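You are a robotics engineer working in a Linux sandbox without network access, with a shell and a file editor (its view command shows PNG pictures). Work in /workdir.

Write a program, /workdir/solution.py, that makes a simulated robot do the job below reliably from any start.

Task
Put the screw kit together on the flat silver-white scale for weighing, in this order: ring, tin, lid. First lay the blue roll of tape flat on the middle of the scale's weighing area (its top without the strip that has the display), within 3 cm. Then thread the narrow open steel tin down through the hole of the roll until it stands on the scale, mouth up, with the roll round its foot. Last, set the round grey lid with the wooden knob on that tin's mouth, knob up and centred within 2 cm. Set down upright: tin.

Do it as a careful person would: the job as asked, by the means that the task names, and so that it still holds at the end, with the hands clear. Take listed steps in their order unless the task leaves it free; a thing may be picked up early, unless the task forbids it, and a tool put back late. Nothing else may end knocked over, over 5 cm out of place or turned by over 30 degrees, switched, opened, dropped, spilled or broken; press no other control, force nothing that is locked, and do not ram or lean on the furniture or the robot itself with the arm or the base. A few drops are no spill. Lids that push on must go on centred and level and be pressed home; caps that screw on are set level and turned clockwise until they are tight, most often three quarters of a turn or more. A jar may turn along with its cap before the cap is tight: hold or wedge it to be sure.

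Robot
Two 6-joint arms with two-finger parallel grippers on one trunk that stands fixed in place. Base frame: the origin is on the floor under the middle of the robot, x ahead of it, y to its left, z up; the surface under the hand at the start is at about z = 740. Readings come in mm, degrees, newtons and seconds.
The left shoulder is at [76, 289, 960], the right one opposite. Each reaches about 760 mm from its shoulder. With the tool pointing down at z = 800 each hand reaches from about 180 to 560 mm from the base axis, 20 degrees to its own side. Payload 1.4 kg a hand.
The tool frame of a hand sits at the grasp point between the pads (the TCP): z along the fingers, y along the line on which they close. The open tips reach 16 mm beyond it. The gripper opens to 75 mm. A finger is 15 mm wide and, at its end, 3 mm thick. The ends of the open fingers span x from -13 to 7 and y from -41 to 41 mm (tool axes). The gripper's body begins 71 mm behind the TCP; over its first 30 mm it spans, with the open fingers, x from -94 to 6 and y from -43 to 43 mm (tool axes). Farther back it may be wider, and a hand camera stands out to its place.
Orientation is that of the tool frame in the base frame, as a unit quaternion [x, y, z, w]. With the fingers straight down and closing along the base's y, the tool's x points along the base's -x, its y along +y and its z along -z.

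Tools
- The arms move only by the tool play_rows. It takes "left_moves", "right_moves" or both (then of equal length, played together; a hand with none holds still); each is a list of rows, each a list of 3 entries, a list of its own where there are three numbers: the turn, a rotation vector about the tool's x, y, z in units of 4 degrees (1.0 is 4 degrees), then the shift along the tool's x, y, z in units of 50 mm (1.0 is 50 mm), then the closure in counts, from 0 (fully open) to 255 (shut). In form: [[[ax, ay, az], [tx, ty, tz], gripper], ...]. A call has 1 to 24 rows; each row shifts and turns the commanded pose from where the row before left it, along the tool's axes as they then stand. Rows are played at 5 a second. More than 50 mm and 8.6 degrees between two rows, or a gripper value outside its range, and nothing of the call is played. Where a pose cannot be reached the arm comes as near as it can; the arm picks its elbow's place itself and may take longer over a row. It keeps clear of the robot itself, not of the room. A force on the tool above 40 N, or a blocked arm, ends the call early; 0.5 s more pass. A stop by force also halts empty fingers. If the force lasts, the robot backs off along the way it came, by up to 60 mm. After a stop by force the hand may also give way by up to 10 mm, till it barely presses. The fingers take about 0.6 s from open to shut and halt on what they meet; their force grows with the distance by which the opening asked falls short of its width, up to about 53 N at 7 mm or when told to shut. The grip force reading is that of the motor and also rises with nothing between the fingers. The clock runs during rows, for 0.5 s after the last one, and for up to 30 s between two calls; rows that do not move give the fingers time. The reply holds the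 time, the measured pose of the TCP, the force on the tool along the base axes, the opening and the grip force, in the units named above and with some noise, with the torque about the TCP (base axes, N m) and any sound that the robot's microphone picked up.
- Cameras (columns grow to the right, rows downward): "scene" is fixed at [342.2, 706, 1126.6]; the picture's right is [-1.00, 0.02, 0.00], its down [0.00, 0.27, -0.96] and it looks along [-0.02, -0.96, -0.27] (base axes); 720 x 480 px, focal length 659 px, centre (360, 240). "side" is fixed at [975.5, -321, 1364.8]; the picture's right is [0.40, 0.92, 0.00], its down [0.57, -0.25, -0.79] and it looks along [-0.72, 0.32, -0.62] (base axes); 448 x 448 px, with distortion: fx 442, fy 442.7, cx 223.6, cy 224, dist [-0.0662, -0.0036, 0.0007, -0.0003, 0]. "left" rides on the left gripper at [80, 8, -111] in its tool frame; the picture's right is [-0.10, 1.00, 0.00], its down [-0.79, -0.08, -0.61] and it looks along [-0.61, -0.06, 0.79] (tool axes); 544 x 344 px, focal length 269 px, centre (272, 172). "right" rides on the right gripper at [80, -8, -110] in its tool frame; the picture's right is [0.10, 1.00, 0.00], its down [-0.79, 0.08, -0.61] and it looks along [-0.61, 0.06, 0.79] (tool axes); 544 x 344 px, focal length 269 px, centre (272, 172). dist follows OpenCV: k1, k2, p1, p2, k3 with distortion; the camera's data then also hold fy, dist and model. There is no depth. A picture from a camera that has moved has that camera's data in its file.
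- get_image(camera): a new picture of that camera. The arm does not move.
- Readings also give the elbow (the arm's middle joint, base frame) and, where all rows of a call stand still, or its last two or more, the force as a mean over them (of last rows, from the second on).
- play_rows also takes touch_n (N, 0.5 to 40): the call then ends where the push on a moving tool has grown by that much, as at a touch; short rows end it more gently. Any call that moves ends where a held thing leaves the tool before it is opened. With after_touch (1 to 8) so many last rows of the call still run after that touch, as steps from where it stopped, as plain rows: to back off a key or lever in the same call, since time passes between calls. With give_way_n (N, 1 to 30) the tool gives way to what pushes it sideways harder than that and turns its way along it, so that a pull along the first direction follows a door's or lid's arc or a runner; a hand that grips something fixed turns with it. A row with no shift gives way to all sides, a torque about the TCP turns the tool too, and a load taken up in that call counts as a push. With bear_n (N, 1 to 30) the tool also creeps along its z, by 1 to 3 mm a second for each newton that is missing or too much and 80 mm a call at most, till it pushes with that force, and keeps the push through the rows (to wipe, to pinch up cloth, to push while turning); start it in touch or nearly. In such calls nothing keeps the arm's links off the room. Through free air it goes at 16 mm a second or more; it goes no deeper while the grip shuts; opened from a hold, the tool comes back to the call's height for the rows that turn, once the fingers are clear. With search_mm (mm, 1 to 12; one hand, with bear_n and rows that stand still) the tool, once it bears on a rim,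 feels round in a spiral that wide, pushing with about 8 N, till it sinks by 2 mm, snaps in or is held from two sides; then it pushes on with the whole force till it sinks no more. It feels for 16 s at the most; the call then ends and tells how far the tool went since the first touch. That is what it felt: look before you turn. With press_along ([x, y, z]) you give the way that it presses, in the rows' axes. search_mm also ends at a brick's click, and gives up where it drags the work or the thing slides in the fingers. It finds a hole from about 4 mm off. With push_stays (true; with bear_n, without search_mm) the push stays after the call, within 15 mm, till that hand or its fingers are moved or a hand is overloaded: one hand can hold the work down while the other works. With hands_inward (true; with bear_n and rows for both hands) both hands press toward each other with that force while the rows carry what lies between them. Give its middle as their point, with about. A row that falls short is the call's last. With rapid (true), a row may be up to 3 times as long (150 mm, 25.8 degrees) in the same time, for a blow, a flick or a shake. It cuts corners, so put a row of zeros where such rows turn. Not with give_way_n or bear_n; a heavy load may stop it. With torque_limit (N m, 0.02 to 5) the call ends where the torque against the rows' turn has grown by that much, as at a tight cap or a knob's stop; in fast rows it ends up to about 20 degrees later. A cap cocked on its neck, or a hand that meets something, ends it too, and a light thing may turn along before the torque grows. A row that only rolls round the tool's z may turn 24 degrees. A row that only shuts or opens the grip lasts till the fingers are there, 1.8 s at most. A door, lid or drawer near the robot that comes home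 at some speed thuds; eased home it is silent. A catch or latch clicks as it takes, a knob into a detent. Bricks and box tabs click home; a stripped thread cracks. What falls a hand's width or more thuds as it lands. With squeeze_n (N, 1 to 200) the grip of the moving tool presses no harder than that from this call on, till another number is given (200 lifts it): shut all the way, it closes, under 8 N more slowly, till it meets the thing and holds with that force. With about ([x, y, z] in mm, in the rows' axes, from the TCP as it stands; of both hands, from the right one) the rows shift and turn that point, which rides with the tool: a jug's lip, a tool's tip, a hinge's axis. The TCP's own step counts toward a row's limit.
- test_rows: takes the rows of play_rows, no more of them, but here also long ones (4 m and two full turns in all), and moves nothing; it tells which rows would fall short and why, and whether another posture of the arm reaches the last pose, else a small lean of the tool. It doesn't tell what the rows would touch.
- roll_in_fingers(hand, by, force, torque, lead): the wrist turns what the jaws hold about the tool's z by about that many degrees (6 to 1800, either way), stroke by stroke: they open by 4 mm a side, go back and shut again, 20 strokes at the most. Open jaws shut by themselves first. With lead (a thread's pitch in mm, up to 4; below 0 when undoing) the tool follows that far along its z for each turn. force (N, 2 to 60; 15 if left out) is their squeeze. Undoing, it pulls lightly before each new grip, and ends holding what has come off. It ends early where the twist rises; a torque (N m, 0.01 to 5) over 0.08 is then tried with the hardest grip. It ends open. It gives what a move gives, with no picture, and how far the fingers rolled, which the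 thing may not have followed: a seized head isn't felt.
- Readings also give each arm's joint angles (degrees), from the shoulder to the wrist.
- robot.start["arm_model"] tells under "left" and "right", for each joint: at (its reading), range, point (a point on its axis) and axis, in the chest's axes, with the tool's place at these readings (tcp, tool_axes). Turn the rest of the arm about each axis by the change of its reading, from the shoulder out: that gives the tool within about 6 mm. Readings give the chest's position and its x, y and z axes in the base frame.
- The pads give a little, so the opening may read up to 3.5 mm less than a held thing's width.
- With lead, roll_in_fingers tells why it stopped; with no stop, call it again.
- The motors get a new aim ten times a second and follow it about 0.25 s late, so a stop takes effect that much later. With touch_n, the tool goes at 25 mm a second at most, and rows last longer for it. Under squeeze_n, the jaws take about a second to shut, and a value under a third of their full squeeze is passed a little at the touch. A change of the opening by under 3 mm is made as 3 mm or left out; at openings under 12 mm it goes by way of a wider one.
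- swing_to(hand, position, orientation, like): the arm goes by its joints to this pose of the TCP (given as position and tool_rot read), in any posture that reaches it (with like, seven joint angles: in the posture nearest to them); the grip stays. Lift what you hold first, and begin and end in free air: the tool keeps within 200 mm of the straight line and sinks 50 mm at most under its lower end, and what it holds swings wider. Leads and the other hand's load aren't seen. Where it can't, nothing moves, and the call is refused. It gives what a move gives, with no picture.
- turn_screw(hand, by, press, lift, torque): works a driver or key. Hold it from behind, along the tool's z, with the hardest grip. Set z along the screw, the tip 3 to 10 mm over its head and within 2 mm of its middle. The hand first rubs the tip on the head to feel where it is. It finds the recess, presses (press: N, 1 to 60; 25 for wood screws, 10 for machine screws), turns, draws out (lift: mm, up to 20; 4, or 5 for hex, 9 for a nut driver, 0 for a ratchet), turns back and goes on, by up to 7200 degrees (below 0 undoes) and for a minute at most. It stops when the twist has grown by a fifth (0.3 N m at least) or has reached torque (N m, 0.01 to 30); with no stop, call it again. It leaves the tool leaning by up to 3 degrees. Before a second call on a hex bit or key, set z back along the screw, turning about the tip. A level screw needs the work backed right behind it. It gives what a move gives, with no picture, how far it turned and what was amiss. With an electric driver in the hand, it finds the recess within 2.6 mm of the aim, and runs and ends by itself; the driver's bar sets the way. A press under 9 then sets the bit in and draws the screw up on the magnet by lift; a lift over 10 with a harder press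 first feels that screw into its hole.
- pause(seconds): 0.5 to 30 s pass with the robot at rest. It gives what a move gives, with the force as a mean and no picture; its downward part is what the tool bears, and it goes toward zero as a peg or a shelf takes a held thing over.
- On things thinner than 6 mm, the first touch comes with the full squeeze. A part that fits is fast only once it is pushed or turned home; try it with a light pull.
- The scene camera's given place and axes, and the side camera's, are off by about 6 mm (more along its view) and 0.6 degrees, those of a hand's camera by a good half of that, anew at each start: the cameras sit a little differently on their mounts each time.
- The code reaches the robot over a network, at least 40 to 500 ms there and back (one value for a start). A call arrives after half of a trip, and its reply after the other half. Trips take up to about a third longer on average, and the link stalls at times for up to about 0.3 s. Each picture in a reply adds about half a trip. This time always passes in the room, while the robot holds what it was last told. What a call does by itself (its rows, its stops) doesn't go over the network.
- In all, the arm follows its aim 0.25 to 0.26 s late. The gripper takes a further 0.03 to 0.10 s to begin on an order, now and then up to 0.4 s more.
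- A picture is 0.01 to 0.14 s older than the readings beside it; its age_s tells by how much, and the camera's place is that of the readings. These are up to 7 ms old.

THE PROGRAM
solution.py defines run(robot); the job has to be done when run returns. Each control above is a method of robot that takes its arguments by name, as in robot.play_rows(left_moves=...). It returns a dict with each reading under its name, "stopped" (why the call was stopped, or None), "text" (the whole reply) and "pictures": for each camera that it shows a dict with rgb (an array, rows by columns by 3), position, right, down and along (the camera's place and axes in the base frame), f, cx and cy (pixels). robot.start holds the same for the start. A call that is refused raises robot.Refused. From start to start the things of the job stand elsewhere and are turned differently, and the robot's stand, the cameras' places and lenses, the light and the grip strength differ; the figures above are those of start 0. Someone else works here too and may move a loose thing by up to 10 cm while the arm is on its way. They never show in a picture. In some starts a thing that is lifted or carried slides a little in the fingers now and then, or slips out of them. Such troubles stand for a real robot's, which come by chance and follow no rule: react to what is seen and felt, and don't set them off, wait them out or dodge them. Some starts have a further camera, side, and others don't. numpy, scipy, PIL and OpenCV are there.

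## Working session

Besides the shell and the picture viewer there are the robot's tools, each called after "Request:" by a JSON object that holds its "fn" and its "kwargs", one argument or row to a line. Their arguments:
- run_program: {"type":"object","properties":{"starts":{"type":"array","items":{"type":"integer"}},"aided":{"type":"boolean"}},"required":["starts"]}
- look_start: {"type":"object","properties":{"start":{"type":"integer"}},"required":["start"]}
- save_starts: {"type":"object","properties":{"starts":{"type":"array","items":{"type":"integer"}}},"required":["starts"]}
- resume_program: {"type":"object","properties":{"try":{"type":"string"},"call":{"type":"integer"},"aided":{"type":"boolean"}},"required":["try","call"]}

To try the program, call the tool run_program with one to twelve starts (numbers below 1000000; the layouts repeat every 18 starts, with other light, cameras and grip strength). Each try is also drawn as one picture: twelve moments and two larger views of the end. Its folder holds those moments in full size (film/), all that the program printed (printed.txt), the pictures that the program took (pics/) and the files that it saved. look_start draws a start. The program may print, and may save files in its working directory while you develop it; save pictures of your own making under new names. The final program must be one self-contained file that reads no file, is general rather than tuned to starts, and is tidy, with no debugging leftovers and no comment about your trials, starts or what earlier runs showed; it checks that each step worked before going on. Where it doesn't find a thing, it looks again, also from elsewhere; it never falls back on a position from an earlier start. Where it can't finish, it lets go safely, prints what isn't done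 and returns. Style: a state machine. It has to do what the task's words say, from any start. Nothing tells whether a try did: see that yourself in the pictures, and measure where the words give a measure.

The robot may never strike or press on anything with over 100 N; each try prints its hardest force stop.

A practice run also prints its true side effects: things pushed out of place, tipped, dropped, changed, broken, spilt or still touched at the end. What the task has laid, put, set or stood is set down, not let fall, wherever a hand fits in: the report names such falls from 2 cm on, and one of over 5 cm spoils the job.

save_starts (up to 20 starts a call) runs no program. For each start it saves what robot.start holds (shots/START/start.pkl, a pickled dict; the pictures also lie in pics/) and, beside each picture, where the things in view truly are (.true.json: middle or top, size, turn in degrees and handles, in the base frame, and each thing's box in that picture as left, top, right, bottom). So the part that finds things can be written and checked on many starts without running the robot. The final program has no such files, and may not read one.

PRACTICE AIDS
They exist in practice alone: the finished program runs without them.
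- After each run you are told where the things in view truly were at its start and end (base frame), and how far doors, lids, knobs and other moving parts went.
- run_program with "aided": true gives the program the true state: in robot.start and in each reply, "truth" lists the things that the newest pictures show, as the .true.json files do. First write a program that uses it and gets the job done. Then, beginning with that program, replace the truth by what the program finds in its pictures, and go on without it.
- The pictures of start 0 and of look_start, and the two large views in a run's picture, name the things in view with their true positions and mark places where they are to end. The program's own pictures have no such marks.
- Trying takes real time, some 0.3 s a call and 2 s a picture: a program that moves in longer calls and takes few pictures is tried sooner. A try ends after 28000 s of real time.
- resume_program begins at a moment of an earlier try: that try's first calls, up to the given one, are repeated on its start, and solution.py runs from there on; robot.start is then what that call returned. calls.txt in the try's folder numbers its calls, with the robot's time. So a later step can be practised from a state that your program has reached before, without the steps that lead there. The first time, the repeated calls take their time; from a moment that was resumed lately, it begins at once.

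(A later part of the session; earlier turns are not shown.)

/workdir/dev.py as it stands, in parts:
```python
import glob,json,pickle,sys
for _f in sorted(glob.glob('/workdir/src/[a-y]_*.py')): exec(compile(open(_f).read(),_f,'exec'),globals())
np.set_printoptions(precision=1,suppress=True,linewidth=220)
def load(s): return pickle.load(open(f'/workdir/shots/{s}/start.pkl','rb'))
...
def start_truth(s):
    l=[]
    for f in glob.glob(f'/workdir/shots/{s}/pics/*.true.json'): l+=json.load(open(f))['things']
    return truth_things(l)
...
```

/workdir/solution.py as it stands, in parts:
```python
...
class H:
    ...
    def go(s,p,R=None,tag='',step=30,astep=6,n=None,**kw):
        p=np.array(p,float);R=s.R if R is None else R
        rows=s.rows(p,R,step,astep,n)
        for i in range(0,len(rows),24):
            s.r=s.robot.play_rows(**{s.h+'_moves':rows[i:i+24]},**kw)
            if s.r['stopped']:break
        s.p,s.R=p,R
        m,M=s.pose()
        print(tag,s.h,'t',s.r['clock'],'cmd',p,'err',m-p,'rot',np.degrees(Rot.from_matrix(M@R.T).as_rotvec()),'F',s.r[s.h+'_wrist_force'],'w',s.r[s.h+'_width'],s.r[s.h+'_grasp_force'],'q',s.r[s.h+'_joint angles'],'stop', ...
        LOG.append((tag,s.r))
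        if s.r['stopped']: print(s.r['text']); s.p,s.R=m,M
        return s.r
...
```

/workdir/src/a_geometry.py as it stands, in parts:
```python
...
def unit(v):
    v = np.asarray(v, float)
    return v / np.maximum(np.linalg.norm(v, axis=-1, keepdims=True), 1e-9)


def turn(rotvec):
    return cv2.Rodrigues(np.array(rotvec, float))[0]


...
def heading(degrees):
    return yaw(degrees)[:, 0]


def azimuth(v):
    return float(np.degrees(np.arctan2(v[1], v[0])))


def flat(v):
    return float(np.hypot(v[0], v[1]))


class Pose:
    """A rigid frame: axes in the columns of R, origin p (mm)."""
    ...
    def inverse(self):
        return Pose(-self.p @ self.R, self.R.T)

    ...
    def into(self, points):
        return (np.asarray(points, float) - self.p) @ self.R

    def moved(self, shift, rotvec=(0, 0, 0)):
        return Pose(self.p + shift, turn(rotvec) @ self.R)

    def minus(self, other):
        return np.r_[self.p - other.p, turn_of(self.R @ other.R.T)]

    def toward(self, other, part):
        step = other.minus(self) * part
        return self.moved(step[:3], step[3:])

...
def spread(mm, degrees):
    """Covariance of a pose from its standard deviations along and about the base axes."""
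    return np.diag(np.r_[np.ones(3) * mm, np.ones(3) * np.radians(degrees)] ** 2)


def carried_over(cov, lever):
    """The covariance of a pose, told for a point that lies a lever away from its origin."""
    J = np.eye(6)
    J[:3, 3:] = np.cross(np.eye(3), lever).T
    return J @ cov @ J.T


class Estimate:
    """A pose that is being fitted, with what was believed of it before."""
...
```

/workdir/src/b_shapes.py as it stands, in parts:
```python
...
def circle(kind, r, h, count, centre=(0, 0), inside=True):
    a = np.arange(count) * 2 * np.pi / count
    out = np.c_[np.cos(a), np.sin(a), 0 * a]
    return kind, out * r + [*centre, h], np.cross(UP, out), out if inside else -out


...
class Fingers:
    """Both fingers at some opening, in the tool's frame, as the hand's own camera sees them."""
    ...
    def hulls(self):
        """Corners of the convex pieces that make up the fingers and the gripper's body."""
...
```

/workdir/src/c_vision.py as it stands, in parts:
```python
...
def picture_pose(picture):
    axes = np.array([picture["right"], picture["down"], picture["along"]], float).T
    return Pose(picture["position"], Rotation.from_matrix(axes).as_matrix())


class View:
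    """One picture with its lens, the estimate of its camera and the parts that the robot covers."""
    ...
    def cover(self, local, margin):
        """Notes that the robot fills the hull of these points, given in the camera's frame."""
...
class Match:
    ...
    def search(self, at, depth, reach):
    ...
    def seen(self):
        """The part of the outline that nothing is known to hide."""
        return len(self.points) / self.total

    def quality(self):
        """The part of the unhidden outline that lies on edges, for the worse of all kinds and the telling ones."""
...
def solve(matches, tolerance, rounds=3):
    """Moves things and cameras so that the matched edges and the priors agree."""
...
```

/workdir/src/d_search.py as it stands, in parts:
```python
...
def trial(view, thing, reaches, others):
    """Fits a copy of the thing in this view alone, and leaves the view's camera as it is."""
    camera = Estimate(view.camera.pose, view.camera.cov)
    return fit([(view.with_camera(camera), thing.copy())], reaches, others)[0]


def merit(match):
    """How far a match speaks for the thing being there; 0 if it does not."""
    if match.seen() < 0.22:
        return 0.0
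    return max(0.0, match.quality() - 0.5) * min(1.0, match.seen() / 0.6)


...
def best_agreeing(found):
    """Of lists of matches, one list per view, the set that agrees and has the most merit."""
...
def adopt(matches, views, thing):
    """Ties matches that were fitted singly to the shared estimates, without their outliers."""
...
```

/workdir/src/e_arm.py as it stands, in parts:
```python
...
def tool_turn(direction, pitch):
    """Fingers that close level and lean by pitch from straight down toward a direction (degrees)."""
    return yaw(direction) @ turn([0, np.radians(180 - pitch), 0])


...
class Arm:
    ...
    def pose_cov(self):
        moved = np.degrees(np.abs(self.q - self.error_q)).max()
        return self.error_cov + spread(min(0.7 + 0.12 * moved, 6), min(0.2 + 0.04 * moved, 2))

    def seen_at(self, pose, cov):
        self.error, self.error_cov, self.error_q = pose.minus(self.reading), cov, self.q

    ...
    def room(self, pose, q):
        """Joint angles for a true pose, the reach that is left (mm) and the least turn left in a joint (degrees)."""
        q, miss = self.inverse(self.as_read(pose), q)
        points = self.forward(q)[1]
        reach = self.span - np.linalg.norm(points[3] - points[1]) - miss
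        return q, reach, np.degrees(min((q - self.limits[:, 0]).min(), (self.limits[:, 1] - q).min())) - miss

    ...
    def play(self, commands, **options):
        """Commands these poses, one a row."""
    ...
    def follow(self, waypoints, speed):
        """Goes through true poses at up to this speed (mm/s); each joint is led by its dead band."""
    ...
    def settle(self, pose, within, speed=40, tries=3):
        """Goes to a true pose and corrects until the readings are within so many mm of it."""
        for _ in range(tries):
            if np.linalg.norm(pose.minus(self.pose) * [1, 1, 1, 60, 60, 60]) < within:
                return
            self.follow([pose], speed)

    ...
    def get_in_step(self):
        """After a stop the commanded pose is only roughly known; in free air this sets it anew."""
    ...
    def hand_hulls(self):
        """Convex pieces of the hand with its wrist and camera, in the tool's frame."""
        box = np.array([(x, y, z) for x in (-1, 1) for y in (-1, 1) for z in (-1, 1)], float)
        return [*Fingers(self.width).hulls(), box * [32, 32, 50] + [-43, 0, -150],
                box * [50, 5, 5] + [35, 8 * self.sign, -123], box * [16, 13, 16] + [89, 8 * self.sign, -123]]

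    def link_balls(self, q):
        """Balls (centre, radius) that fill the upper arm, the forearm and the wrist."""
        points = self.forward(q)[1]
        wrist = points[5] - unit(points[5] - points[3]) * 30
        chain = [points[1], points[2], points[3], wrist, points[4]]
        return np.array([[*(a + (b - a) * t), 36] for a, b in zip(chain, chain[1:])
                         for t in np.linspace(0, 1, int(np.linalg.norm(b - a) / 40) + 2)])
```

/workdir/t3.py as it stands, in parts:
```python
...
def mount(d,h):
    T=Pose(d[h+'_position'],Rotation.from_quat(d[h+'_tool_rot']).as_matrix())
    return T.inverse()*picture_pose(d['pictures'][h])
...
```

```bash
cd /workdir; cat > src/f_world.py <<'E'


# ---------------------------------------------------------------- what is where

STANDING = spread([4, 4, 0.3], [0.1, 0.1, 1.5])
IN_HAND = spread(5, [4, 4, 0.1])
PERCHED = spread(4, [3, 3, 0.1])


def reaches_for(view, thing):
    """Search distances (pixels) that begin wide enough for what is unknown of the camera and the thing."""
    lever = thing.pose.p - view.camera.pose.p
    doubt = np.sqrt(np.diag(carried_over(view.camera.cov, lever) + thing.cov)[:3].mean())
    first = np.clip(1.5 * doubt * view.focal[0] / np.linalg.norm(lever), 5, 24)
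    return [r for r in (24, 16, 11, 7, 5, 3, 2) if r <= first + 1]


class World:
    """Keeps the poses of the things, the fixed cameras and the hands up to date from pictures."""

    def __init__(self, robot, arms):
        self.robot, self.arms = robot, arms
        self.fixed = {name: Estimate(picture_pose(picture), spread(7, 0.7))
                      for name, picture in robot.start["pictures"].items() if name not in arms}
        self.things = {}
        self.seen = {}
        self.held = None

    def calibrate_mount(self, arm, picture):
        """Finds from the fingers in its picture where a hand's camera truly sits."""
        nominal = arm.reading.inverse() * picture_pose(picture)
        view = View(arm.side, picture, Estimate(nominal, spread(4, 0.4)))
        fingers = Estimate(Pose(), spread(0.01, 0.001), Fingers(arm.width))
        match = fit([(view, fingers)], (20, 14, 10, 6, 4, 3, 2))[0]
        trace("mount", arm.side, view.camera.pose.minus(nominal)[:3], round(match.quality(), 2))
        if match.quality() > 0.65:
            arm.mount = view.camera.pose
        return match.quality() > 0.65

    def view(self, name, picture):
        own = self.arms.get(name)
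        if own:
            pose = own.pose * own.mount
            camera = Estimate(pose, carried_over(own.pose_cov(), pose.p - own.pose.p))
        else:
            camera = Estimate(self.fixed[name].pose, self.fixed[name].cov + spread(0.1, 0.01))
        view = View(name, picture, camera)
        for arm in self.arms.values():
            if arm is own:
                for hull in Fingers(arm.width).hulls():
                    view.cover(arm.mount.into(hull), 0.7)
                continue
            for hull in arm.hand_hulls():
                view.cover(camera.pose.into(arm.pose.out(hull)), 3)
            for ball in arm.link_balls(arm.q):
                view.cover(camera.pose.into(ball[:3]) + circle("any", ball[3], 0, 10)[1], 3)
        return view

    def expected(self, shape):
        if self.held and self.held[1] is shape:
            arm, _, grip = self.held
            return Estimate(arm.pose * grip, IN_HAND, shape)
        if shape in self.things:
            return Estimate(self.things[shape].pose, self.things[shape].prior_cov, shape)
        return None

    def put(self, shape, pose, cov):
        self.things[shape] = Estimate(pose, cov, shape)

    def sight(self, shape, views, things):
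        """The matches of one thing in these views: near where it is expected, else anywhere."""
        guess = things.get(shape)
        others = [thing for other, thing in things.items() if other is not shape]
        found, in_view = [[] for _ in views], len(views)
        if guess:
            tried = [trial(view, guess, reaches_for(view, guess), others) for view in views]
            found = [[m] if merit(m) > 0 else [] for m in tried]
            in_view = sum(m.seen() > 0.5 for m in tried)
            trace("   ", shape.name, *(f"{m.view.name}:{m.quality():.2f}/{m.seen():.2f}" for m in tried))
        best = best_agreeing(found)
        if in_view and (sum(map(merit, best)) < 0.15 or 2 * len(best) < in_view):
            for foot_z in (TABLE_Z, TABLE_Z + SCALE.height)[:1 if shape is SCALE or SCALE not in things else 2]:
                for view, matches in zip(views, found):
                    matches += [m for m in search(view, shape, foot_z, others) if self.is_borne(m.thing, things)]
            best = best_agreeing(found)
            trace("    searched", shape.name, *(f"{m.view.name}:{merit(m):.2f}" for m in best))
        return best if sum(map(merit, best)) >= 0.1 else [], in_view

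    @staticmethod
    def is_borne(thing, things):
        if thing.shape is SCALE or SCALE not in things:
            return True
        inset = (SCALE.half - np.abs(things[SCALE].pose.into(thing.pose.p)[:2])).min()
        return inset > -10 if thing.pose.p[2] > TABLE_Z + SCALE.height / 2 else inset < 0

    def look(self, pictures=None):
        """Takes a picture with each camera and fits all things, cameras and hands to them together."""
        if pictures is None:
            pictures = {name: self.robot.get_image(camera=name)["pictures"][name]
                        for name in (*self.fixed, *self.arms)}
        views = [self.view(name, picture) for name, picture in pictures.items()]
        things = {shape: self.expected(shape) for shape in (ROLL, TIN, LID, SCALE) if self.expected(shape)}
        matches, self.seen = [], {}
        for shape in (ROLL, TIN, LID, SCALE):
            found, in_view = self.sight(shape, views, things)
            self.seen[shape] = [m.view.name for m in found]
            if not found:
                continue
            surest = min(found, key=lambda m: np.trace(m.thing.cov[:3, :3])).thing
            if shape not in things or surest.prior is not things[shape].prior:
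                things[shape] = Estimate(surest.prior, surest.prior_cov, shape)
                if self.held and self.held[1] is shape:
                    self.held = None
            things[shape].pose = surest.pose
            matches += adopt(found, views, things[shape])
            solve(matches, 30)
            solve(matches, 2)
        if matches:
            matches = fit([(m.view, m.thing) for m in matches], (3, 2), list(things.values()))
        for view in views:
            if not any(m.view is view for m in matches):
                continue
            if view.name in self.arms:
                arm = self.arms[view.name]
                pose = view.camera.pose * arm.mount.inverse()
                arm.seen_at(pose, carried_over(view.camera.cov, pose.p - view.camera.pose.p))
            else:
                self.fixed[view.name] = view.camera
        for shape, thing in things.items():
            if self.held and self.held[1] is shape:
                arm = self.held[0]
                if self.seen[shape]:
                    self.held = (arm, shape, arm.pose.inverse() * thing.pose)
                self.put(shape, arm.pose * self.held[2], IN_HAND)
            elif self.seen[shape]:
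                self.put(shape, thing.pose, PERCHED if thing.prior_cov is PERCHED else STANDING)
        trace_look(self, views, matches)

    def pose(self, shape):
        return self.things[shape].pose
E
cat > src/g_plan.py <<'E'


# ---------------------------------------------------------------- planning

BEAM = (Pose([0, 0, 827]), np.array([172.0, 435.0, 32.0]))
TRAVEL_Z = 975.0


def box_gap(points, pose, half):
    d = np.abs(pose.into(points)) - half
    return np.linalg.norm(np.maximum(d, 0), axis=1) + np.minimum(d.max(1), 0)


def thing_gap(points, thing):
    if thing.shape is SCALE:
        return box_gap(points, thing.pose, np.r_[SCALE.half, SCALE.height + 2])
    local, gaps = thing.pose.into(points), []
    for _, outer, low, high in thing.shape.tubes:
        d = np.c_[np.hypot(local[:, 0], local[:, 1]) - outer, np.maximum(local[:, 2] - high, low - local[:, 2])]
        gaps.append(np.linalg.norm(np.maximum(d, 0), axis=1) + np.minimum(d.max(1), 0))
    return np.min(gaps, axis=0)


def finger_balls(opening):
    sections = [(12, -4, 3), (0, -14, 4), (-15, -24, 7), (-30, -36, 13), (-45, -48, 19), (-62, -70, 23)]
    return np.array([(x, s * (opening + thick) / 2, z, max(3, thick / 2))
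                     for z, back, thick in sections for x in (4, back) for s in (-1, 1)], float)


def body_balls(arm):
    body = [(x, y, -84, 16) for x in (-8, -45, -80) for y in (-45, -15, 15, 45)]
    stalk = [(x, 8 * arm.sign, -123, 6) for x in (15, 35, 55)]
    wrist = [(-43, 0, z, 34) for z in (-130, -165)]
    return np.array(body + stalk + wrist + [(89, 8 * arm.sign, -123, 14)], float)


def placed(pose, balls):
    return np.c_[pose.out(balls[:, :3]), balls[:, 3]]


def held_balls(shape, grip):
    points = np.vstack([circle("any", shape.radius, h, 16)[1] for h in (0, shape.tubes[0][3])] + [[[0, 0, 0]]])
    return np.c_[grip.out(points), np.zeros(len(points))]


def gap(balls, things, table=True):
    """The least distance from these balls to the things, the robot's beam and the table."""
    gaps = [thing_gap(balls[:, :3], thing) for thing in things] + [box_gap(balls[:, :3], *BEAM)]
    if table:
        gaps.append(balls[:, 2] - TABLE_Z)
    return float((np.min(gaps, axis=0) - balls[:, 3]).min())


def arm_balls(arm, pose, q):
    return np.vstack([placed(pose, np.vstack([finger_balls(OPEN), body_balls(arm)])), arm.link_balls(q)])


def gap_between(a, b):
    return float((np.linalg.norm(a[:, None, :3] - b[None, :, :3], axis=2) - a[:, 3:] - b[:, 3]).min())


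class Grasp:
    """How an arm takes an upright thing: leaning by pitch, from a direction, a roll at its left or right wall."""

    def __init__(self, arm, shape, pitch, wall=0, direction=0.0):
        self.arm, self.shape, self.pitch, self.wall, self.direction = arm, shape, pitch, wall, direction
        tip = 7 * np.sin(np.radians(pitch)) + 16 * np.cos(np.radians(pitch))
        self.offset, self.opening, self.back, self.above, self.width = {
            ROLL: ((0, wall * (ROLL.radius + ROLL.hole) / 2, 5 + tip), 52, 25, 45, (13, 28)),
            TIN: ((0, 0, 56), OPEN, 60, 15, (62, 72.5)),
            LID: ((-5, 0, 30 + tip), 52, 35, 25, (14, 24)),
        }[shape]

    def hand(self, foot, direction=None):
        direction = self.direction if direction is None else direction
        return Pose(foot + yaw(direction) @ self.offset, tool_turn(direction, self.pitch))

    def ready(self, foot, direction=None):
        """The pose before the last approach, from which the hand's camera sees the thing."""
        direction = self.direction if direction is None else direction
        return self.hand(foot, direction).moved(UP * self.above - heading(direction) * self.back)


def shortfall(value, enough, least):
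    """0 where a margin is ample, 1 at the least that will do, and steeply more below that."""
    return max(0.0, (enough - value) / (enough - least)) ** 2 + (10 if value < least else 0)


class Planner:
    def __init__(self, world):
        self.world = world

    def others(self, shape):
        return [thing for other, thing in self.world.things.items() if other is not shape]

    def idle_balls(self, arm):
        other = next(a for a in self.world.arms.values() if a is not arm)
        return arm_balls(other, other.pose, other.q)

    def pose_cost(self, grasp, poses, idle):
        arm, things, cost, q = grasp.arm, self.others(grasp.shape), 0.0, grasp.arm.home
        for pose in poses:
            q, reach, joints = arm.room(pose, q)
            cost = max(cost, shortfall(reach, 40, 3) + shortfall(joints, 20, 4)
                       + shortfall(gap(placed(pose, body_balls(arm)), things), 25, 6)
                       + shortfall(gap(placed(pose, finger_balls(grasp.opening)), things, False), 10, 2)
                       + shortfall(gap(arm.link_balls(q)[6:], things), 40, 10)
                       + shortfall(gap_between(arm_balls(arm, pose, q), idle), 70, 25))
        return cost

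    def best_direction(self, grasp, foot, poses_for, widest):
        """The cost and the direction of the best way to come at a place."""
        radial, idle = azimuth(foot - grasp.arm.points[0]), self.idle_balls(grasp.arm)
        best = (np.inf, radial)
        for aside in sorted(range(-widest, widest + 1, 10), key=abs):
            cost = 0.3 * (aside / 45) ** 2
            if cost < best[0]:
                best = min(best, (cost + self.pose_cost(grasp, poses_for(radial + aside), idle), radial + aside))
        return best

    def set_down_direction(self, grasp, goal, hover):
        return self.best_direction(grasp, goal, lambda d: [grasp.hand(goal, d), grasp.hand(goal + UP * hover, d)], 30)

    def choose(self, shape, goal, hover):
        """The grasp with which one arm best takes the thing and sets it down with its foot at the goal."""
        foot, best, best_cost = self.world.pose(shape).p, None, np.inf
        for arm in self.world.arms.values():
            for pitch in sorted(range(28, 65, 3), key=lambda p: abs(p - 43)):
                for wall in ((-1, 1) if shape is ROLL else (0,)):
                    grasp = Grasp(arm, shape, pitch, wall)
                    cost = 0.1 * ((pitch - 43) / 15) ** 2
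                    if cost < best_cost:
                        cost += self.set_down_direction(grasp, goal, hover)[0]
                    if cost < best_cost:
                        more, grasp.direction = self.best_direction(
                            grasp, foot, lambda d: [grasp.hand(foot, d), grasp.ready(foot, d)], 70)
                        if cost + more < best_cost:
                            best, best_cost = grasp, cost + more
        trace("plan", shape.name, best.arm.side, best.pitch, best.wall, round(best.direction), round(best_cost, 2))
        return best if best_cost < 10 else None

    def route(self, arm, goal, margin):
        """Waypoints to a pose: straight in plan, and lifted as far as it takes to clear what is on the way."""
        start, held = arm.pose, self.world.held
        balls, things = np.vstack([finger_balls(arm.opening), body_balls(arm)]), list(self.world.things.values())
        if held:
            balls, things = np.vstack([balls, held_balls(held[1], held[2])]), self.others(held[1])
        step = goal.minus(start)
        count = int(max(flat(step), 200 * np.linalg.norm(step[3:])) / 20) + 2
        line = [start.toward(goal, t) for t in np.linspace(0, 1, count)]
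        heights = np.array([pose.p[2] + next((lift for lift in range(0, 200, 4)
                                              if gap(placed(pose.moved(UP * lift), balls), things) >= margin), 0)
                            for pose in line])
        apart = np.abs(np.subtract.outer(np.arange(count), np.arange(count)))
        heights = (heights - 15 * np.maximum(apart - 1, 0)).max(1)
        return [Pose([*pose.p[:2], z], pose.R) for pose, z in zip(line, heights)] + [goal]
E
cat > src/h_job.py <<'E'


# ---------------------------------------------------------------- the job

LID_SEAT = 90.0
SQUEEZE = 35.0


class Job:
    """A state machine: each state is a method that returns the next one."""

    def __init__(self, robot):
        self.robot = robot
        self.arms = {side: Arm(robot, side) for side in ("left", "right")}
        self.world = World(robot, self.arms)
        self.planner = Planner(self.world)
        self.grasp = None
        self.tries = {ROLL: 0, TIN: 0, LID: 0}

    def run(self):
        state = self.survey
        while state:
            trace("==", state.__name__)
            state = state()

    # ------------------------------------------------------------ goals and checks

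    def goal(self, shape):
        """Where the middle of a thing's foot is to be set down."""
        if shape is ROLL:
            pan = self.world.pose(SCALE).out(SCALE.pan)
            way = min((arm.points[0] - pan for arm in self.arms.values()), key=flat) * [1, 1, 0]
            return pan + unit(way) * np.clip(flat(way) - 675, 0, 14)
        if shape is TIN:
            return np.r_[self.world.pose(ROLL).p[:2], TABLE_Z + SCALE.height]
        return self.world.pose(TIN).p + UP * LID_SEAT

    @staticmethod
    def hover(shape):
        return {ROLL: 15, TIN: ROLL.height + 10, LID: TIN.height - LID_SEAT + 12}[shape]

    def is_done(self, shape):
        pose = self.world.pose(shape)
        miss = pose.p - (self.world.pose(SCALE).out(SCALE.pan) if shape is ROLL else self.goal(shape))
        return flat(miss) < {ROLL: 25, TIN: 9, LID: 13}[shape] and abs(miss[2]) < 6 and pose.tilt() < 7

    def watch_pose(self, arm):
        pan = self.world.pose(SCALE).out(SCALE.pan) if SCALE in self.world.things else np.array([620.0, 0, 0])
        return Pose([np.clip(pan[0] - 210, 360, 470), np.clip(pan[1] + arm.sign * 330, -400, 400), TRAVEL_Z],
                    tool_turn(-arm.sign * 60, 35))

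    def park(self, arm):
        here, watch = arm.pose, self.watch_pose(arm)
        inward = unit((arm.points[0] - here.p) * [1, 1, 0]) * np.clip(flat(here.p - arm.points[0]) - 560, 0, 90)
        above = Pose(np.r_[(here.p + inward)[:2], max(here.p[2], TRAVEL_Z - 20)], here.R)
        arm.follow([above, watch], 200)
        arm.get_in_step()

    # ------------------------------------------------------------ states

    def survey(self):
        pictures = self.robot.start["pictures"]
        for side, arm in self.arms.items():
            self.world.calibrate_mount(arm, pictures[side])
        self.world.look(pictures)
        for arm in self.arms.values():
            self.park(arm)
        return self.decide

    def decide(self):
        self.world.look()
        shape = next((shape for shape in (ROLL, TIN, LID) if not self.is_done(shape)), None)
        if shape is None:
            print("Done: the roll, the tin and the lid are together on the scale.")
            return None
        self.tries[shape] += 1
        if self.tries[shape] > 2:
            return None
        self.grasp = self.planner.choose(shape, self.goal(shape), self.hover(shape))
        return self.approach

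    def approach(self):
        grasp, world = self.grasp, self.world
        arm, shape = grasp.arm, grasp.shape
        foot = world.pose(shape).p
        arm.opening = grasp.opening
        ready = grasp.ready(foot)
        arm.follow([Pose([*ready.p[:2], max(ready.p[2] + 60, 900)], ready.R), ready.moved(UP * 20)], 170)
        world.look()
        if flat(world.pose(shape).p - foot) > 12:
            self.park(arm)
            return self.decide
        arm.settle(grasp.ready(world.pose(shape).p), 2, 60)
        world.look()
        return self.reach

    def reach(self):
        grasp, world = self.grasp, self.world
        arm, shape = grasp.arm, grasp.shape
        forward = heading(grasp.direction)
        before = -forward * 27 if shape is TIN else UP * 22
        for _ in range(3):
            arm.settle(grasp.hand(world.pose(shape).p).moved(before), 1.0)
            world.look()
            miss = grasp.hand(world.pose(shape).p).moved(before).minus(arm.pose)
            trace("miss", yaw(-grasp.direction) @ miss[:3], np.degrees(yaw(-grasp.direction) @ miss[3:]))
            if abs(miss[:3] @ np.cross(UP, forward)) < 1.2 and np.linalg.norm(miss[:3]) < 4:
                break
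        arm.settle(grasp.hand(world.pose(shape).p), 1.5, 30, 2)
        world.look()
        miss = grasp.hand(world.pose(shape).p).minus(arm.pose)
        trace("miss", yaw(-grasp.direction) @ miss[:3], np.degrees(yaw(-grasp.direction) @ miss[3:]))
        return self.take

    def take(self):
        grasp, world = self.grasp, self.world
        arm, shape = grasp.arm, grasp.shape
        arm.grip(0.0, squeeze_n=SQUEEZE)
        arm.play([arm.command] * 2)
        trace("width", arm.width)
        foot = world.pose(shape).p
        side = arm.pose.R[:, 1] * [1, 1, 0]
        foot = foot + side * (side @ (arm.pose.p - grasp.hand(foot).p))
        world.held = (arm, shape, arm.pose.inverse() * Pose(foot))
        arm.follow([arm.pose.moved(UP * 15)], 40)
        world.look()
        return self.carry

    def hand_for(self, foot, direction=None):
        """The hand's pose that holds the thing upright with its foot there."""
        arm, _, grip = self.world.held
        hand, axis = arm.pose, (arm.pose * grip).R[:, 2]
        R = turn(unit(np.cross(axis, UP)) * np.arccos(np.clip(axis[2], -1, 1))) @ hand.R
        if direction is not None:
            R = yaw(direction + 90 - azimuth(R[:, 1])) @ R
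        return Pose(foot - R @ grip.p, R)

    def carry(self):
        arm, shape = self.grasp.arm, self.grasp.shape
        goal = self.goal(shape)
        self.direction = self.planner.set_down_direction(self.grasp, goal, self.hover(shape))[1]
        arm.follow(self.planner.route(arm, self.hand_for(goal + UP * (self.hover(shape) + 8), self.direction), 16), 120)
        return self.align

    def align(self):
        arm, shape, world = self.grasp.arm, self.grasp.shape, self.world
        for _ in range(6):
            world.look()
            target = self.goal(shape) + UP * self.hover(shape)
            miss, tilt = target - world.pose(shape).p, world.pose(shape).tilt()
            trace("miss", miss, round(tilt, 1))
            if flat(miss) < (1.2 if shape is TIN else 3) and abs(miss[2]) < 4 and tilt < 1.5:
                break
            arm.settle(self.hand_for(target, self.direction), 0.8)
        return self.lower

    def lower(self):
        arm, shape, world = self.grasp.arm, self.grasp.shape, self.world
        for height in {ROLL: (4, 0, -3, -3), TIN: (16, 4, 0, -3, -3), LID: (4, 0, -4, -8, -12, -16, -20)}[shape]:
            arm.follow([self.hand_for(self.goal(shape) + UP * height, self.direction)], 30)
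            world.look()
            trace("height", height, self.goal(shape) - world.pose(shape).p, round(world.pose(shape).tilt(), 1))
        return self.release

    def release(self):
        grasp, world = self.grasp, self.world
        arm, shape = grasp.arm, grasp.shape
        arm.grip(grasp.opening)
        arm.play([arm.command] * 2)
        foot = world.pose(shape).p
        world.held = None
        if shape is LID:
            world.put(shape, Pose(foot), PERCHED)
        else:
            world.put(shape, Pose([*foot[:2], self.goal(shape)[2]]), STANDING)
        back = heading(self.direction)
        away = {ROLL: UP * 50, TIN: UP * 25 - back * 65, LID: UP * 35 - back * 35}[shape]
        arm.follow([arm.pose.moved(away)], 50)
        self.park(arm)
        return self.decide


def run(robot):
    Job(robot).run()
E
cat > src/z_dev.py <<'E'


# ---------------------------------------------------------------- development only
import pickle, time as _time
np.set_printoptions(precision=1, suppress=True, linewidth=220)
_LOG = []
_TRUTH = {}
_NAMES = {'masking tape': ROLL, 'screw tin': TIN, 'lid': LID, 'bench scale': SCALE}
NO_SIDE = False
_HOOK = []


def trace(*a):
    print(*a)


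def trace_look(world, views, matches):
    out = f"look#{len(_LOG)} t={_TRUTH.get('clock', 0)}"
    for sh, t in world.things.items():
        mid = t.pose.out([0, 0, sh.height / 2])
        out += f" | {sh.name[:4]}{'*' if world.held and world.held[1] is sh else ''} {mid} {t.pose.tilt():.1f} " + ''.join(n[0] if n != 'side' else 'd' for n in world.seen[sh])
        if sh in _TRUTH:
            out += f" d{mid - _TRUTH[sh]['centre']} T{_TRUTH[sh]['tilt']}"
    print(out)
    print("     hands", *(f"{s} {a.pose.p} e{a.error * [1, 1, 1, 57.3, 57.3, 57.3]} q{np.round(np.degrees(a.q)).astype(int)} w{a.width}" for s, a in world.arms.items()))
    for h in _HOOK:
        h(world, views, matches)


class _Recorder:
    def __init__(self, robot):
        self._robot, self.Refused = robot, robot.Refused
        self.start = dict(robot.start)
        self._note('start', {}, robot.start)
        if NO_SIDE:
            self.start['pictures'] = {k: v for k, v in self.start['pictures'].items() if k != 'side'}

    def _note(self, name, kw, r):
        _LOG.append((name, kw, r))
        if 'clock' in r:
            _TRUTH['clock'] = r['clock']
        if name in ('start', 'get_image'):
            for t in r.get('truth', []):
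                if t['name'] in _NAMES:
                    _TRUTH[_NAMES[t['name']]] = t
        if r.get('stopped'):
            print('STOPPED', r['stopped'])
        if name != 'start' and 'text' in r:
            extra = [l for l in r['text'].split('\n') if not l.startswith(('clock', 'left_', 'right_', 'chest', 'taken', 'left joints allow', 'right joints allow', 'truth'))]
            if extra:
                print('TEXT', extra)

    def __getattr__(self, name):
        def call(**kw):
            r = getattr(self._robot, name)(**kw)
            self._note(name, kw, r)
            return r
        return call


_run = run


def run(robot):
    try:
        _run(_Recorder(robot))
    finally:
        if not getattr(robot, 'replay', False):
            pickle.dump(_LOG, open('log.pkl', 'wb'))
E
cat > build.sh <<'E'
cd /workdir; cat src/[a-z]_*.py > solution.py; [ "$1" = noside ] && sed -i 's/^NO_SIDE = False/NO_SIDE = True/' solution.py; python3 -m py_compile solution.py
E
sed -i "s#src/\[a-y\]_#src/[a-z]_#" dev.py
cat > t8.py <<'E'
from dev import *
import dev,time
for s in map(int,sys.argv[1:]):
    class Rb: start=load(s)
    job=Job(Rb);W=job.world;T=start_truth(s)
    for sh,p in T.items(): W.put(sh,p,STANDING)
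    for a in job.arms.values():
        a.reading=job.watch_pose(a);a.q,r,j=a.room(a.reading,a.q)
        if r<20 or j<10: print('watch',r,j)
    for sh in (ROLL,TIN,LID):
        t=time.time();g=job.goal(sh);print(s,end=' ');gr=job.planner.choose(sh,g,job.hover(sh))
        W.put(sh,Pose(g),STANDING)
E
time python3 t8.py $(seq 0 17) | paste - - -
```

```text
0 plan roll of tape right 43 -1 44 0.4	0 plan tin right 43 0 53 0.0	0 plan lid left 49 0 -62 0.02
1 plan roll of tape left 43 1 -30 0.4	1 plan tin left 43 0 2 0.0	1 plan lid left 43 0 -56 0.0
2 plan roll of tape left 43 1 -51 0.4	2 plan tin right 52 0 71 0.07	2 plan lid left 43 0 -59 0.0
3 plan roll of tape right 46 1 33 0.43	3 plan tin right 49 0 46 0.03	3 plan lid left 58 0 -57 0.18
4 plan roll of tape left 46 -1 -43 0.46	4 plan tin right 55 0 59 0.09	4 plan lid left 52 0 -55 0.05
5 plan roll of tape left 43 -1 -45 0.4	5 plan tin right 46 0 64 0.0	5 plan lid left 43 0 -59 0.0
6 plan roll of tape right 46 -1 36 0.43	6 plan tin right 52 0 60 0.04	6 plan lid left 58 0 -57 0.19
7 plan roll of tape right 46 -1 47 0.43	7 plan tin right 52 0 45 0.04	7 plan lid left 58 0 -57 0.18
8 plan roll of tape left 43 1 -45 0.4	8 plan tin left 43 0 -15 0.0	8 plan lid left 43 0 -59 0.0
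9 plan roll of tape left 49 -1 -37 1.01	9 plan tin left 58 0 16 0.3	9 plan lid left 58 0 -51 0.29
10 plan roll of tape left 46 1 -48 0.46	10 plan tin right 61 0 60 0.16	10 plan lid left 52 0 -55 0.05
11 plan roll of tape left 46 1 -42 0.46	11 plan tin right 61 0 61 0.22	11 plan lid left 52 0 -55 0.05
12 plan roll of tape right 43 -1 44 0.4	12 plan tin right 43 0 76 0.01	12 plan lid left 49 0 -62 0.02
13 plan roll of tape left 46 1 -40 0.4	13 plan tin left 46 0 -13 0.07	13 plan lid left 49 0 -51 0.02
14 plan roll of tape right 46 1 40 0.43	14 plan tin right 49 0 49 0.03	14 plan lid left 58 0 -57 0.18
15 plan roll of tape right 43 -1 55 0.4	15 plan tin left 43 0 -16 0.0	15 plan lid left 43 0 -59 0.0
16 plan roll of tape left 49 1 -36 1.02	16 plan tin left 58 0 7 0.23	16 plan lid left 58 0 -51 0.3
17 plan roll of tape right 43 -1 48 0.4	17 plan tin right 52 0 65 0.06	17 plan lid left 49 0 -62 0.02
real	2m17.559s
user	2m17.476s
sys	0m0.096s
```

```bash
cd /workdir && ls && wc -l src/*.py && cat build.sh && cat src/a_geometry.py src/b_shapes.py
```

```text
boxpnp.py
build.sh
dev.py
e1.py
explib.py
kin.py
mont.py
pics
runs
shots
show_truth.py
solution.py
src
start0
t1.py
t2.py
t3.py
t4.py
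t5.py
t6.py
t7.py
t8.py
v
   96 src/a_geometry.py
  162 src/b_shapes.py
  190 src/c_vision.py
  128 src/d_search.py
  171 src/e_arm.py
  140 src/f_world.py
  156 src/g_plan.py
  184 src/h_job.py
   69 src/z_dev.py
 1296 total
cd /workdir; cat src/[a-z]_*.py > solution.py; [ "$1" = noside ] && sed -i 's/^NO_SIDE = False/NO_SIDE = True/' solution.py; python3 -m py_compile solution.py
import cv2
import numpy as np
from scipy.spatial.transform import Rotation

TABLE_Z = 740.0
UP = np.array([0.0, 0.0, 1.0])


# ---------------------------------------------------------------- geometry

def unit(v):
    v = np.asarray(v, float)
    return v / np.maximum(np.linalg.norm(v, axis=-1, keepdims=True), 1e-9)


def turn(rotvec):
    return cv2.Rodrigues(np.array(rotvec, float))[0]


def turn_of(matrix):
    return Rotation.from_matrix(matrix).as_rotvec()


def yaw(degrees):
    return turn(UP * np.radians(degrees))


def heading(degrees):
    return yaw(degrees)[:, 0]


def azimuth(v):
    return float(np.degrees(np.arctan2(v[1], v[0])))


def flat(v):
    return float(np.hypot(v[0], v[1]))


class Pose:
    """A rigid frame: axes in the columns of R, origin p (mm)."""

    def __init__(self, p=(0, 0, 0), R=None):
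        self.p = np.array(p, float)
        self.R = np.eye(3) if R is None else np.array(R, float)

    def __mul__(self, other):
        return Pose(self.out(other.p), self.R @ other.R)

    def inverse(self):
        return Pose(-self.p @ self.R, self.R.T)

    def out(self, points):
        return np.asarray(points, float) @ self.R.T + self.p

    def into(self, points):
        return (np.asarray(points, float) - self.p) @ self.R

    def moved(self, shift, rotvec=(0, 0, 0)):
        return Pose(self.p + shift, turn(rotvec) @ self.R)

    def minus(self, other):
        return np.r_[self.p - other.p, turn_of(self.R @ other.R.T)]

    def toward(self, other, part):
        step = other.minus(self) * part
        return self.moved(step[:3], step[3:])

    def tilt(self):
        return float(np.degrees(np.arccos(np.clip(self.R[2, 2], -1, 1))))


def spread(mm, degrees):
    """Covariance of a pose from its standard deviations along and about the base axes."""
    return np.diag(np.r_[np.ones(3) * mm, np.ones(3) * np.radians(degrees)] ** 2)


def carried_over(cov, lever):
    """The covariance of a pose, told for a point that lies a lever away from its origin."""
    J = np.eye(6)
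    J[:3, 3:] = np.cross(np.eye(3), lever).T
    return J @ cov @ J.T


class Estimate:
    """A pose that is being fitted, with what was believed of it before."""

    def __init__(self, pose, cov, shape=None):
        self.prior, self.prior_cov = pose, cov
        self.pose, self.cov = pose, cov
        self.shape = shape

    def copy(self):
        other = Estimate(self.prior, self.prior_cov, self.shape)
        other.pose, other.cov = self.pose, self.cov
        return other


# ---------------------------------------------------------------- shapes
# An outline is a list of (kind, points, tangents, outward) in the thing's own frame, whose origin is
# the middle of its foot. The kind tells what the picture shows on the inner side of the edge.

def circle(kind, r, h, count, centre=(0, 0), inside=True):
    a = np.arange(count) * 2 * np.pi / count
    out = np.c_[np.cos(a), np.sin(a), 0 * a]
    return kind, out * r + [*centre, h], np.cross(UP, out), out if inside else -out


def revolved(kind, profile, eye, count):
    """The silhouette of a convex solid of revolution; profile is (radius, height) from the foot up."""
    profile = np.array(profile, float)
    slopes = unit(np.diff(profile, axis=0))
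    normals = np.vstack([[0, -1], np.c_[slopes[:, 1], -slopes[:, 0]], [0, 1]])
    parts = []
    for (r, h), below, above in zip(profile, normals, normals[1:]):
        _, points, tangents, out = circle(kind, r, h, count)
        n1, n2 = out * below[0] + UP * below[1], out * above[0] + UP * above[1]
        edge = ((eye - points) * n1).sum(1) * ((eye - points) * n2).sum(1) < 0
        parts.append((kind, points[edge], tangents[edge], (n1 + n2)[edge]))
    spacing = 2 * np.pi * profile[:, 0].max() / count
    for start, end, (nr, nh) in zip(profile, profile[1:], normals[1:]):
        cosine = (start[0] - nh * (eye[2] - start[1]) / nr) / max(flat(eye), 1e-6)
        n = max(1, int(np.linalg.norm(end - start) / spacing))
        if abs(cosine) < 1:
            line = start + np.outer((np.arange(n) + 0.5) / n, end - start)
            for sign in (-1, 1):
                out = heading(azimuth(eye) + sign * np.degrees(np.arccos(cosine)))
                along = unit(out * (end[0] - start[0]) + UP * (end[1] - start[1]))
                parts.append((kind, line @ [out, UP], np.tile(along, (n, 1)),
                              np.tile(out * nr + UP * nh, (n, 1))))
    return parts


def segment(kind, start, end, outward, count):
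    start, end = np.array(start, float), np.array(end, float)
    points = start + np.outer((np.arange(count) + 0.5) / count, end - start)
    return kind, points, np.tile(unit(end - start), (count, 1)), np.tile(np.array(outward, float), (count, 1))


def rectangle(kind, centre, half, h, corner, spacing):
    parts = []
    for out in np.array([[1, 0, 0], [-1, 0, 0], [0, 1, 0], [0, -1, 0]], float):
        along = np.cross(UP, out)
        middle = np.r_[centre, h] + out * np.r_[half, 0]
        reach = abs(along[:2] @ half) - corner
        parts.append(segment(kind, middle - along * reach, middle + along * reach, out, int(2 * reach / spacing)))
    return parts


class Roll:
    name = "roll of tape"
    radius, core, hole, height = 55.7, 41.5, 38.0, 24.7
    tubes = [(hole, radius, 0, height)]
    key_kinds = ("blue",)

    def outline(self, eye):
        parts = revolved("blue", [(self.radius, 0), (self.radius, self.height)], eye, 72)
        end = self.height if eye[2] > self.height / 2 else 0
        if not -4 < eye[2] < self.height + 4:
            parts.append(circle("blue", self.core, end, 54, inside=False))
        return parts


class Tin:
    name = "tin"
    radius, mouth, height = 34.0, 32.4, 90.0
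    tubes = [(0, radius, 0, height)]
    key_kinds = ("dark",)

    def outline(self, eye):
        parts = revolved("any", [(self.radius, 0), (self.radius, self.height)], eye, 54)
        if eye[2] > self.height + 12:
            parts = [(kind, *(a[points[:, 2] < self.height] for a in (points, *rest)))
                     for kind, points, *rest in parts]
            parts.append(circle("dark", self.mouth, self.height, 60))
        return parts


class Lid:
    name = "lid"
    radius, height, knob_z = 45.0, 44.0, 39.0
    body = [(44.9, 0), (45.0, 15.7), (41, 20.1), (25, 24.1), (6, 26)]
    knob = [(8, 35), (10.3, 37), (10.1, 40), (7, 43.7)]
    tubes = [(0, radius, 0, 14), (0, 30, 0, 22), (0, 10, 35, 43)]
    key_kinds = ("wood",)

    def outline(self, eye):
        return revolved("any", self.body, eye, 60) + revolved("wood", self.knob, eye, 30)


class Scale:
    """Its x axis points from the display to the weighing area."""
    name = "scale"
    half, height = np.array([110.0, 84.2]), 18.0
    pan = np.array([18.0, 0.0, height])
    button, button_radius = (-86.0, -55.0), 9.1
    display, display_half = (-86.0, 0.0), np.array([12.0, 30.0])
    tubes = []
    key_kinds = ("mark",)

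    def outline(self, eye):
        return (rectangle("any", (0, 0), self.half, self.height - 0.7, 20, 6)
                + rectangle("mark", self.display, self.display_half, self.height, 2, 6)
                + [circle("mark", self.button_radius, self.height + 1, 16, self.button)])


class Fingers:
    """Both fingers at some opening, in the tool's frame, as the hand's own camera sees them."""
    name = "fingers"
    back_z, back_x = (14.0, 8.0, -2.0, -12.0, -24.0), (-3.8, -10.1, -18.5, -24.7, -32.6)
    side_z, side_y = (15.0, 0.0, -15.0, -30.0, -45.0), (1.1, 4.1, 6.7, 13.1, 19.4)
    tip = (3.9, 1.2, 16.0)
    tubes = []
    key_kinds = ("dark",)

    def __init__(self, width):
        self.half = width / 2

    def outline(self, eye):
        parts = []
        for s in (-1, 1):
            back = [(x, s * self.half, z) for x, z in zip(self.back_x, self.back_z)]
            side = [(7.0, s * (self.half + y), z) for y, z in zip(self.side_y, self.side_z)]
            parts += [segment("dark", a, b, (-1, 0, 1), 6) for a, b in zip(back, back[1:])]
            parts += [segment("dark", a, b, (0, s, 0), 8) for a, b in zip(side, side[1:])]
            tip = np.array([self.tip[0], s * (self.half + self.tip[1]), self.tip[2]])
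            parts.append(segment("dark", tip - [0, 0.3, 0], tip + [0, 0.3, 0], (1, 0, 1), 3))
        return parts

    def hulls(self):
        """Corners of the convex pieces that make up the fingers and the gripper's body."""
        pieces = []
        sections = [(16, -6, 2.5), (-15, -27, 7), (-45, -52, 19), (-60, -70, 23), (-73, -94, 24)]
        for s in (-1, 1):
            rings = [[(x, s * (self.half + y), z) for x in (7, back) for y in (0, thick)]
                     for z, back, thick in sections]
            pieces += [a + b for a, b in zip(rings, rings[1:])]
        pieces.append([(x, y, z) for x in (7, -94) for y in (-45, 45) for z in (-66, -101)])
        return np.array(pieces, float)


ROLL, TIN, LID, SCALE = Roll(), Tin(), Lid(), Scale()


def hidden_by(thing, eye, points):
    """Which of these points (base frame) the thing hides from the eye."""
    eye, points = thing.pose.into(eye), thing.pose.into(points)
    ray = points - eye
    ray[np.abs(ray[:, 2]) < 1e-6, 2] = 1e-6
    last = 1 - 1.0 / np.linalg.norm(ray, axis=1)
    hidden = np.zeros(len(points), bool)
    for inner, outer, low, high in thing.shape.tubes:
        ends = np.sort((np.array([[low + 0.3], [high - 0.3]]) - eye[2]) / ray[:, 2], axis=0)
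        t0, t1 = np.maximum(ends[0], 0), np.minimum(ends[1], last)
        nearest = np.clip(-(ray[:, :2] @ eye[:2]) / np.maximum((ray[:, :2] ** 2).sum(1), 1e-9), t0, t1)
        r0, r1, least = (np.linalg.norm(eye[:2] + t[:, None] * ray[:, :2], axis=1) for t in (t0, t1, nearest))
        hidden |= (t0 < t1) & (least < outer - 0.3) & (np.maximum(r0, r1) > inner)
    return hidden
```

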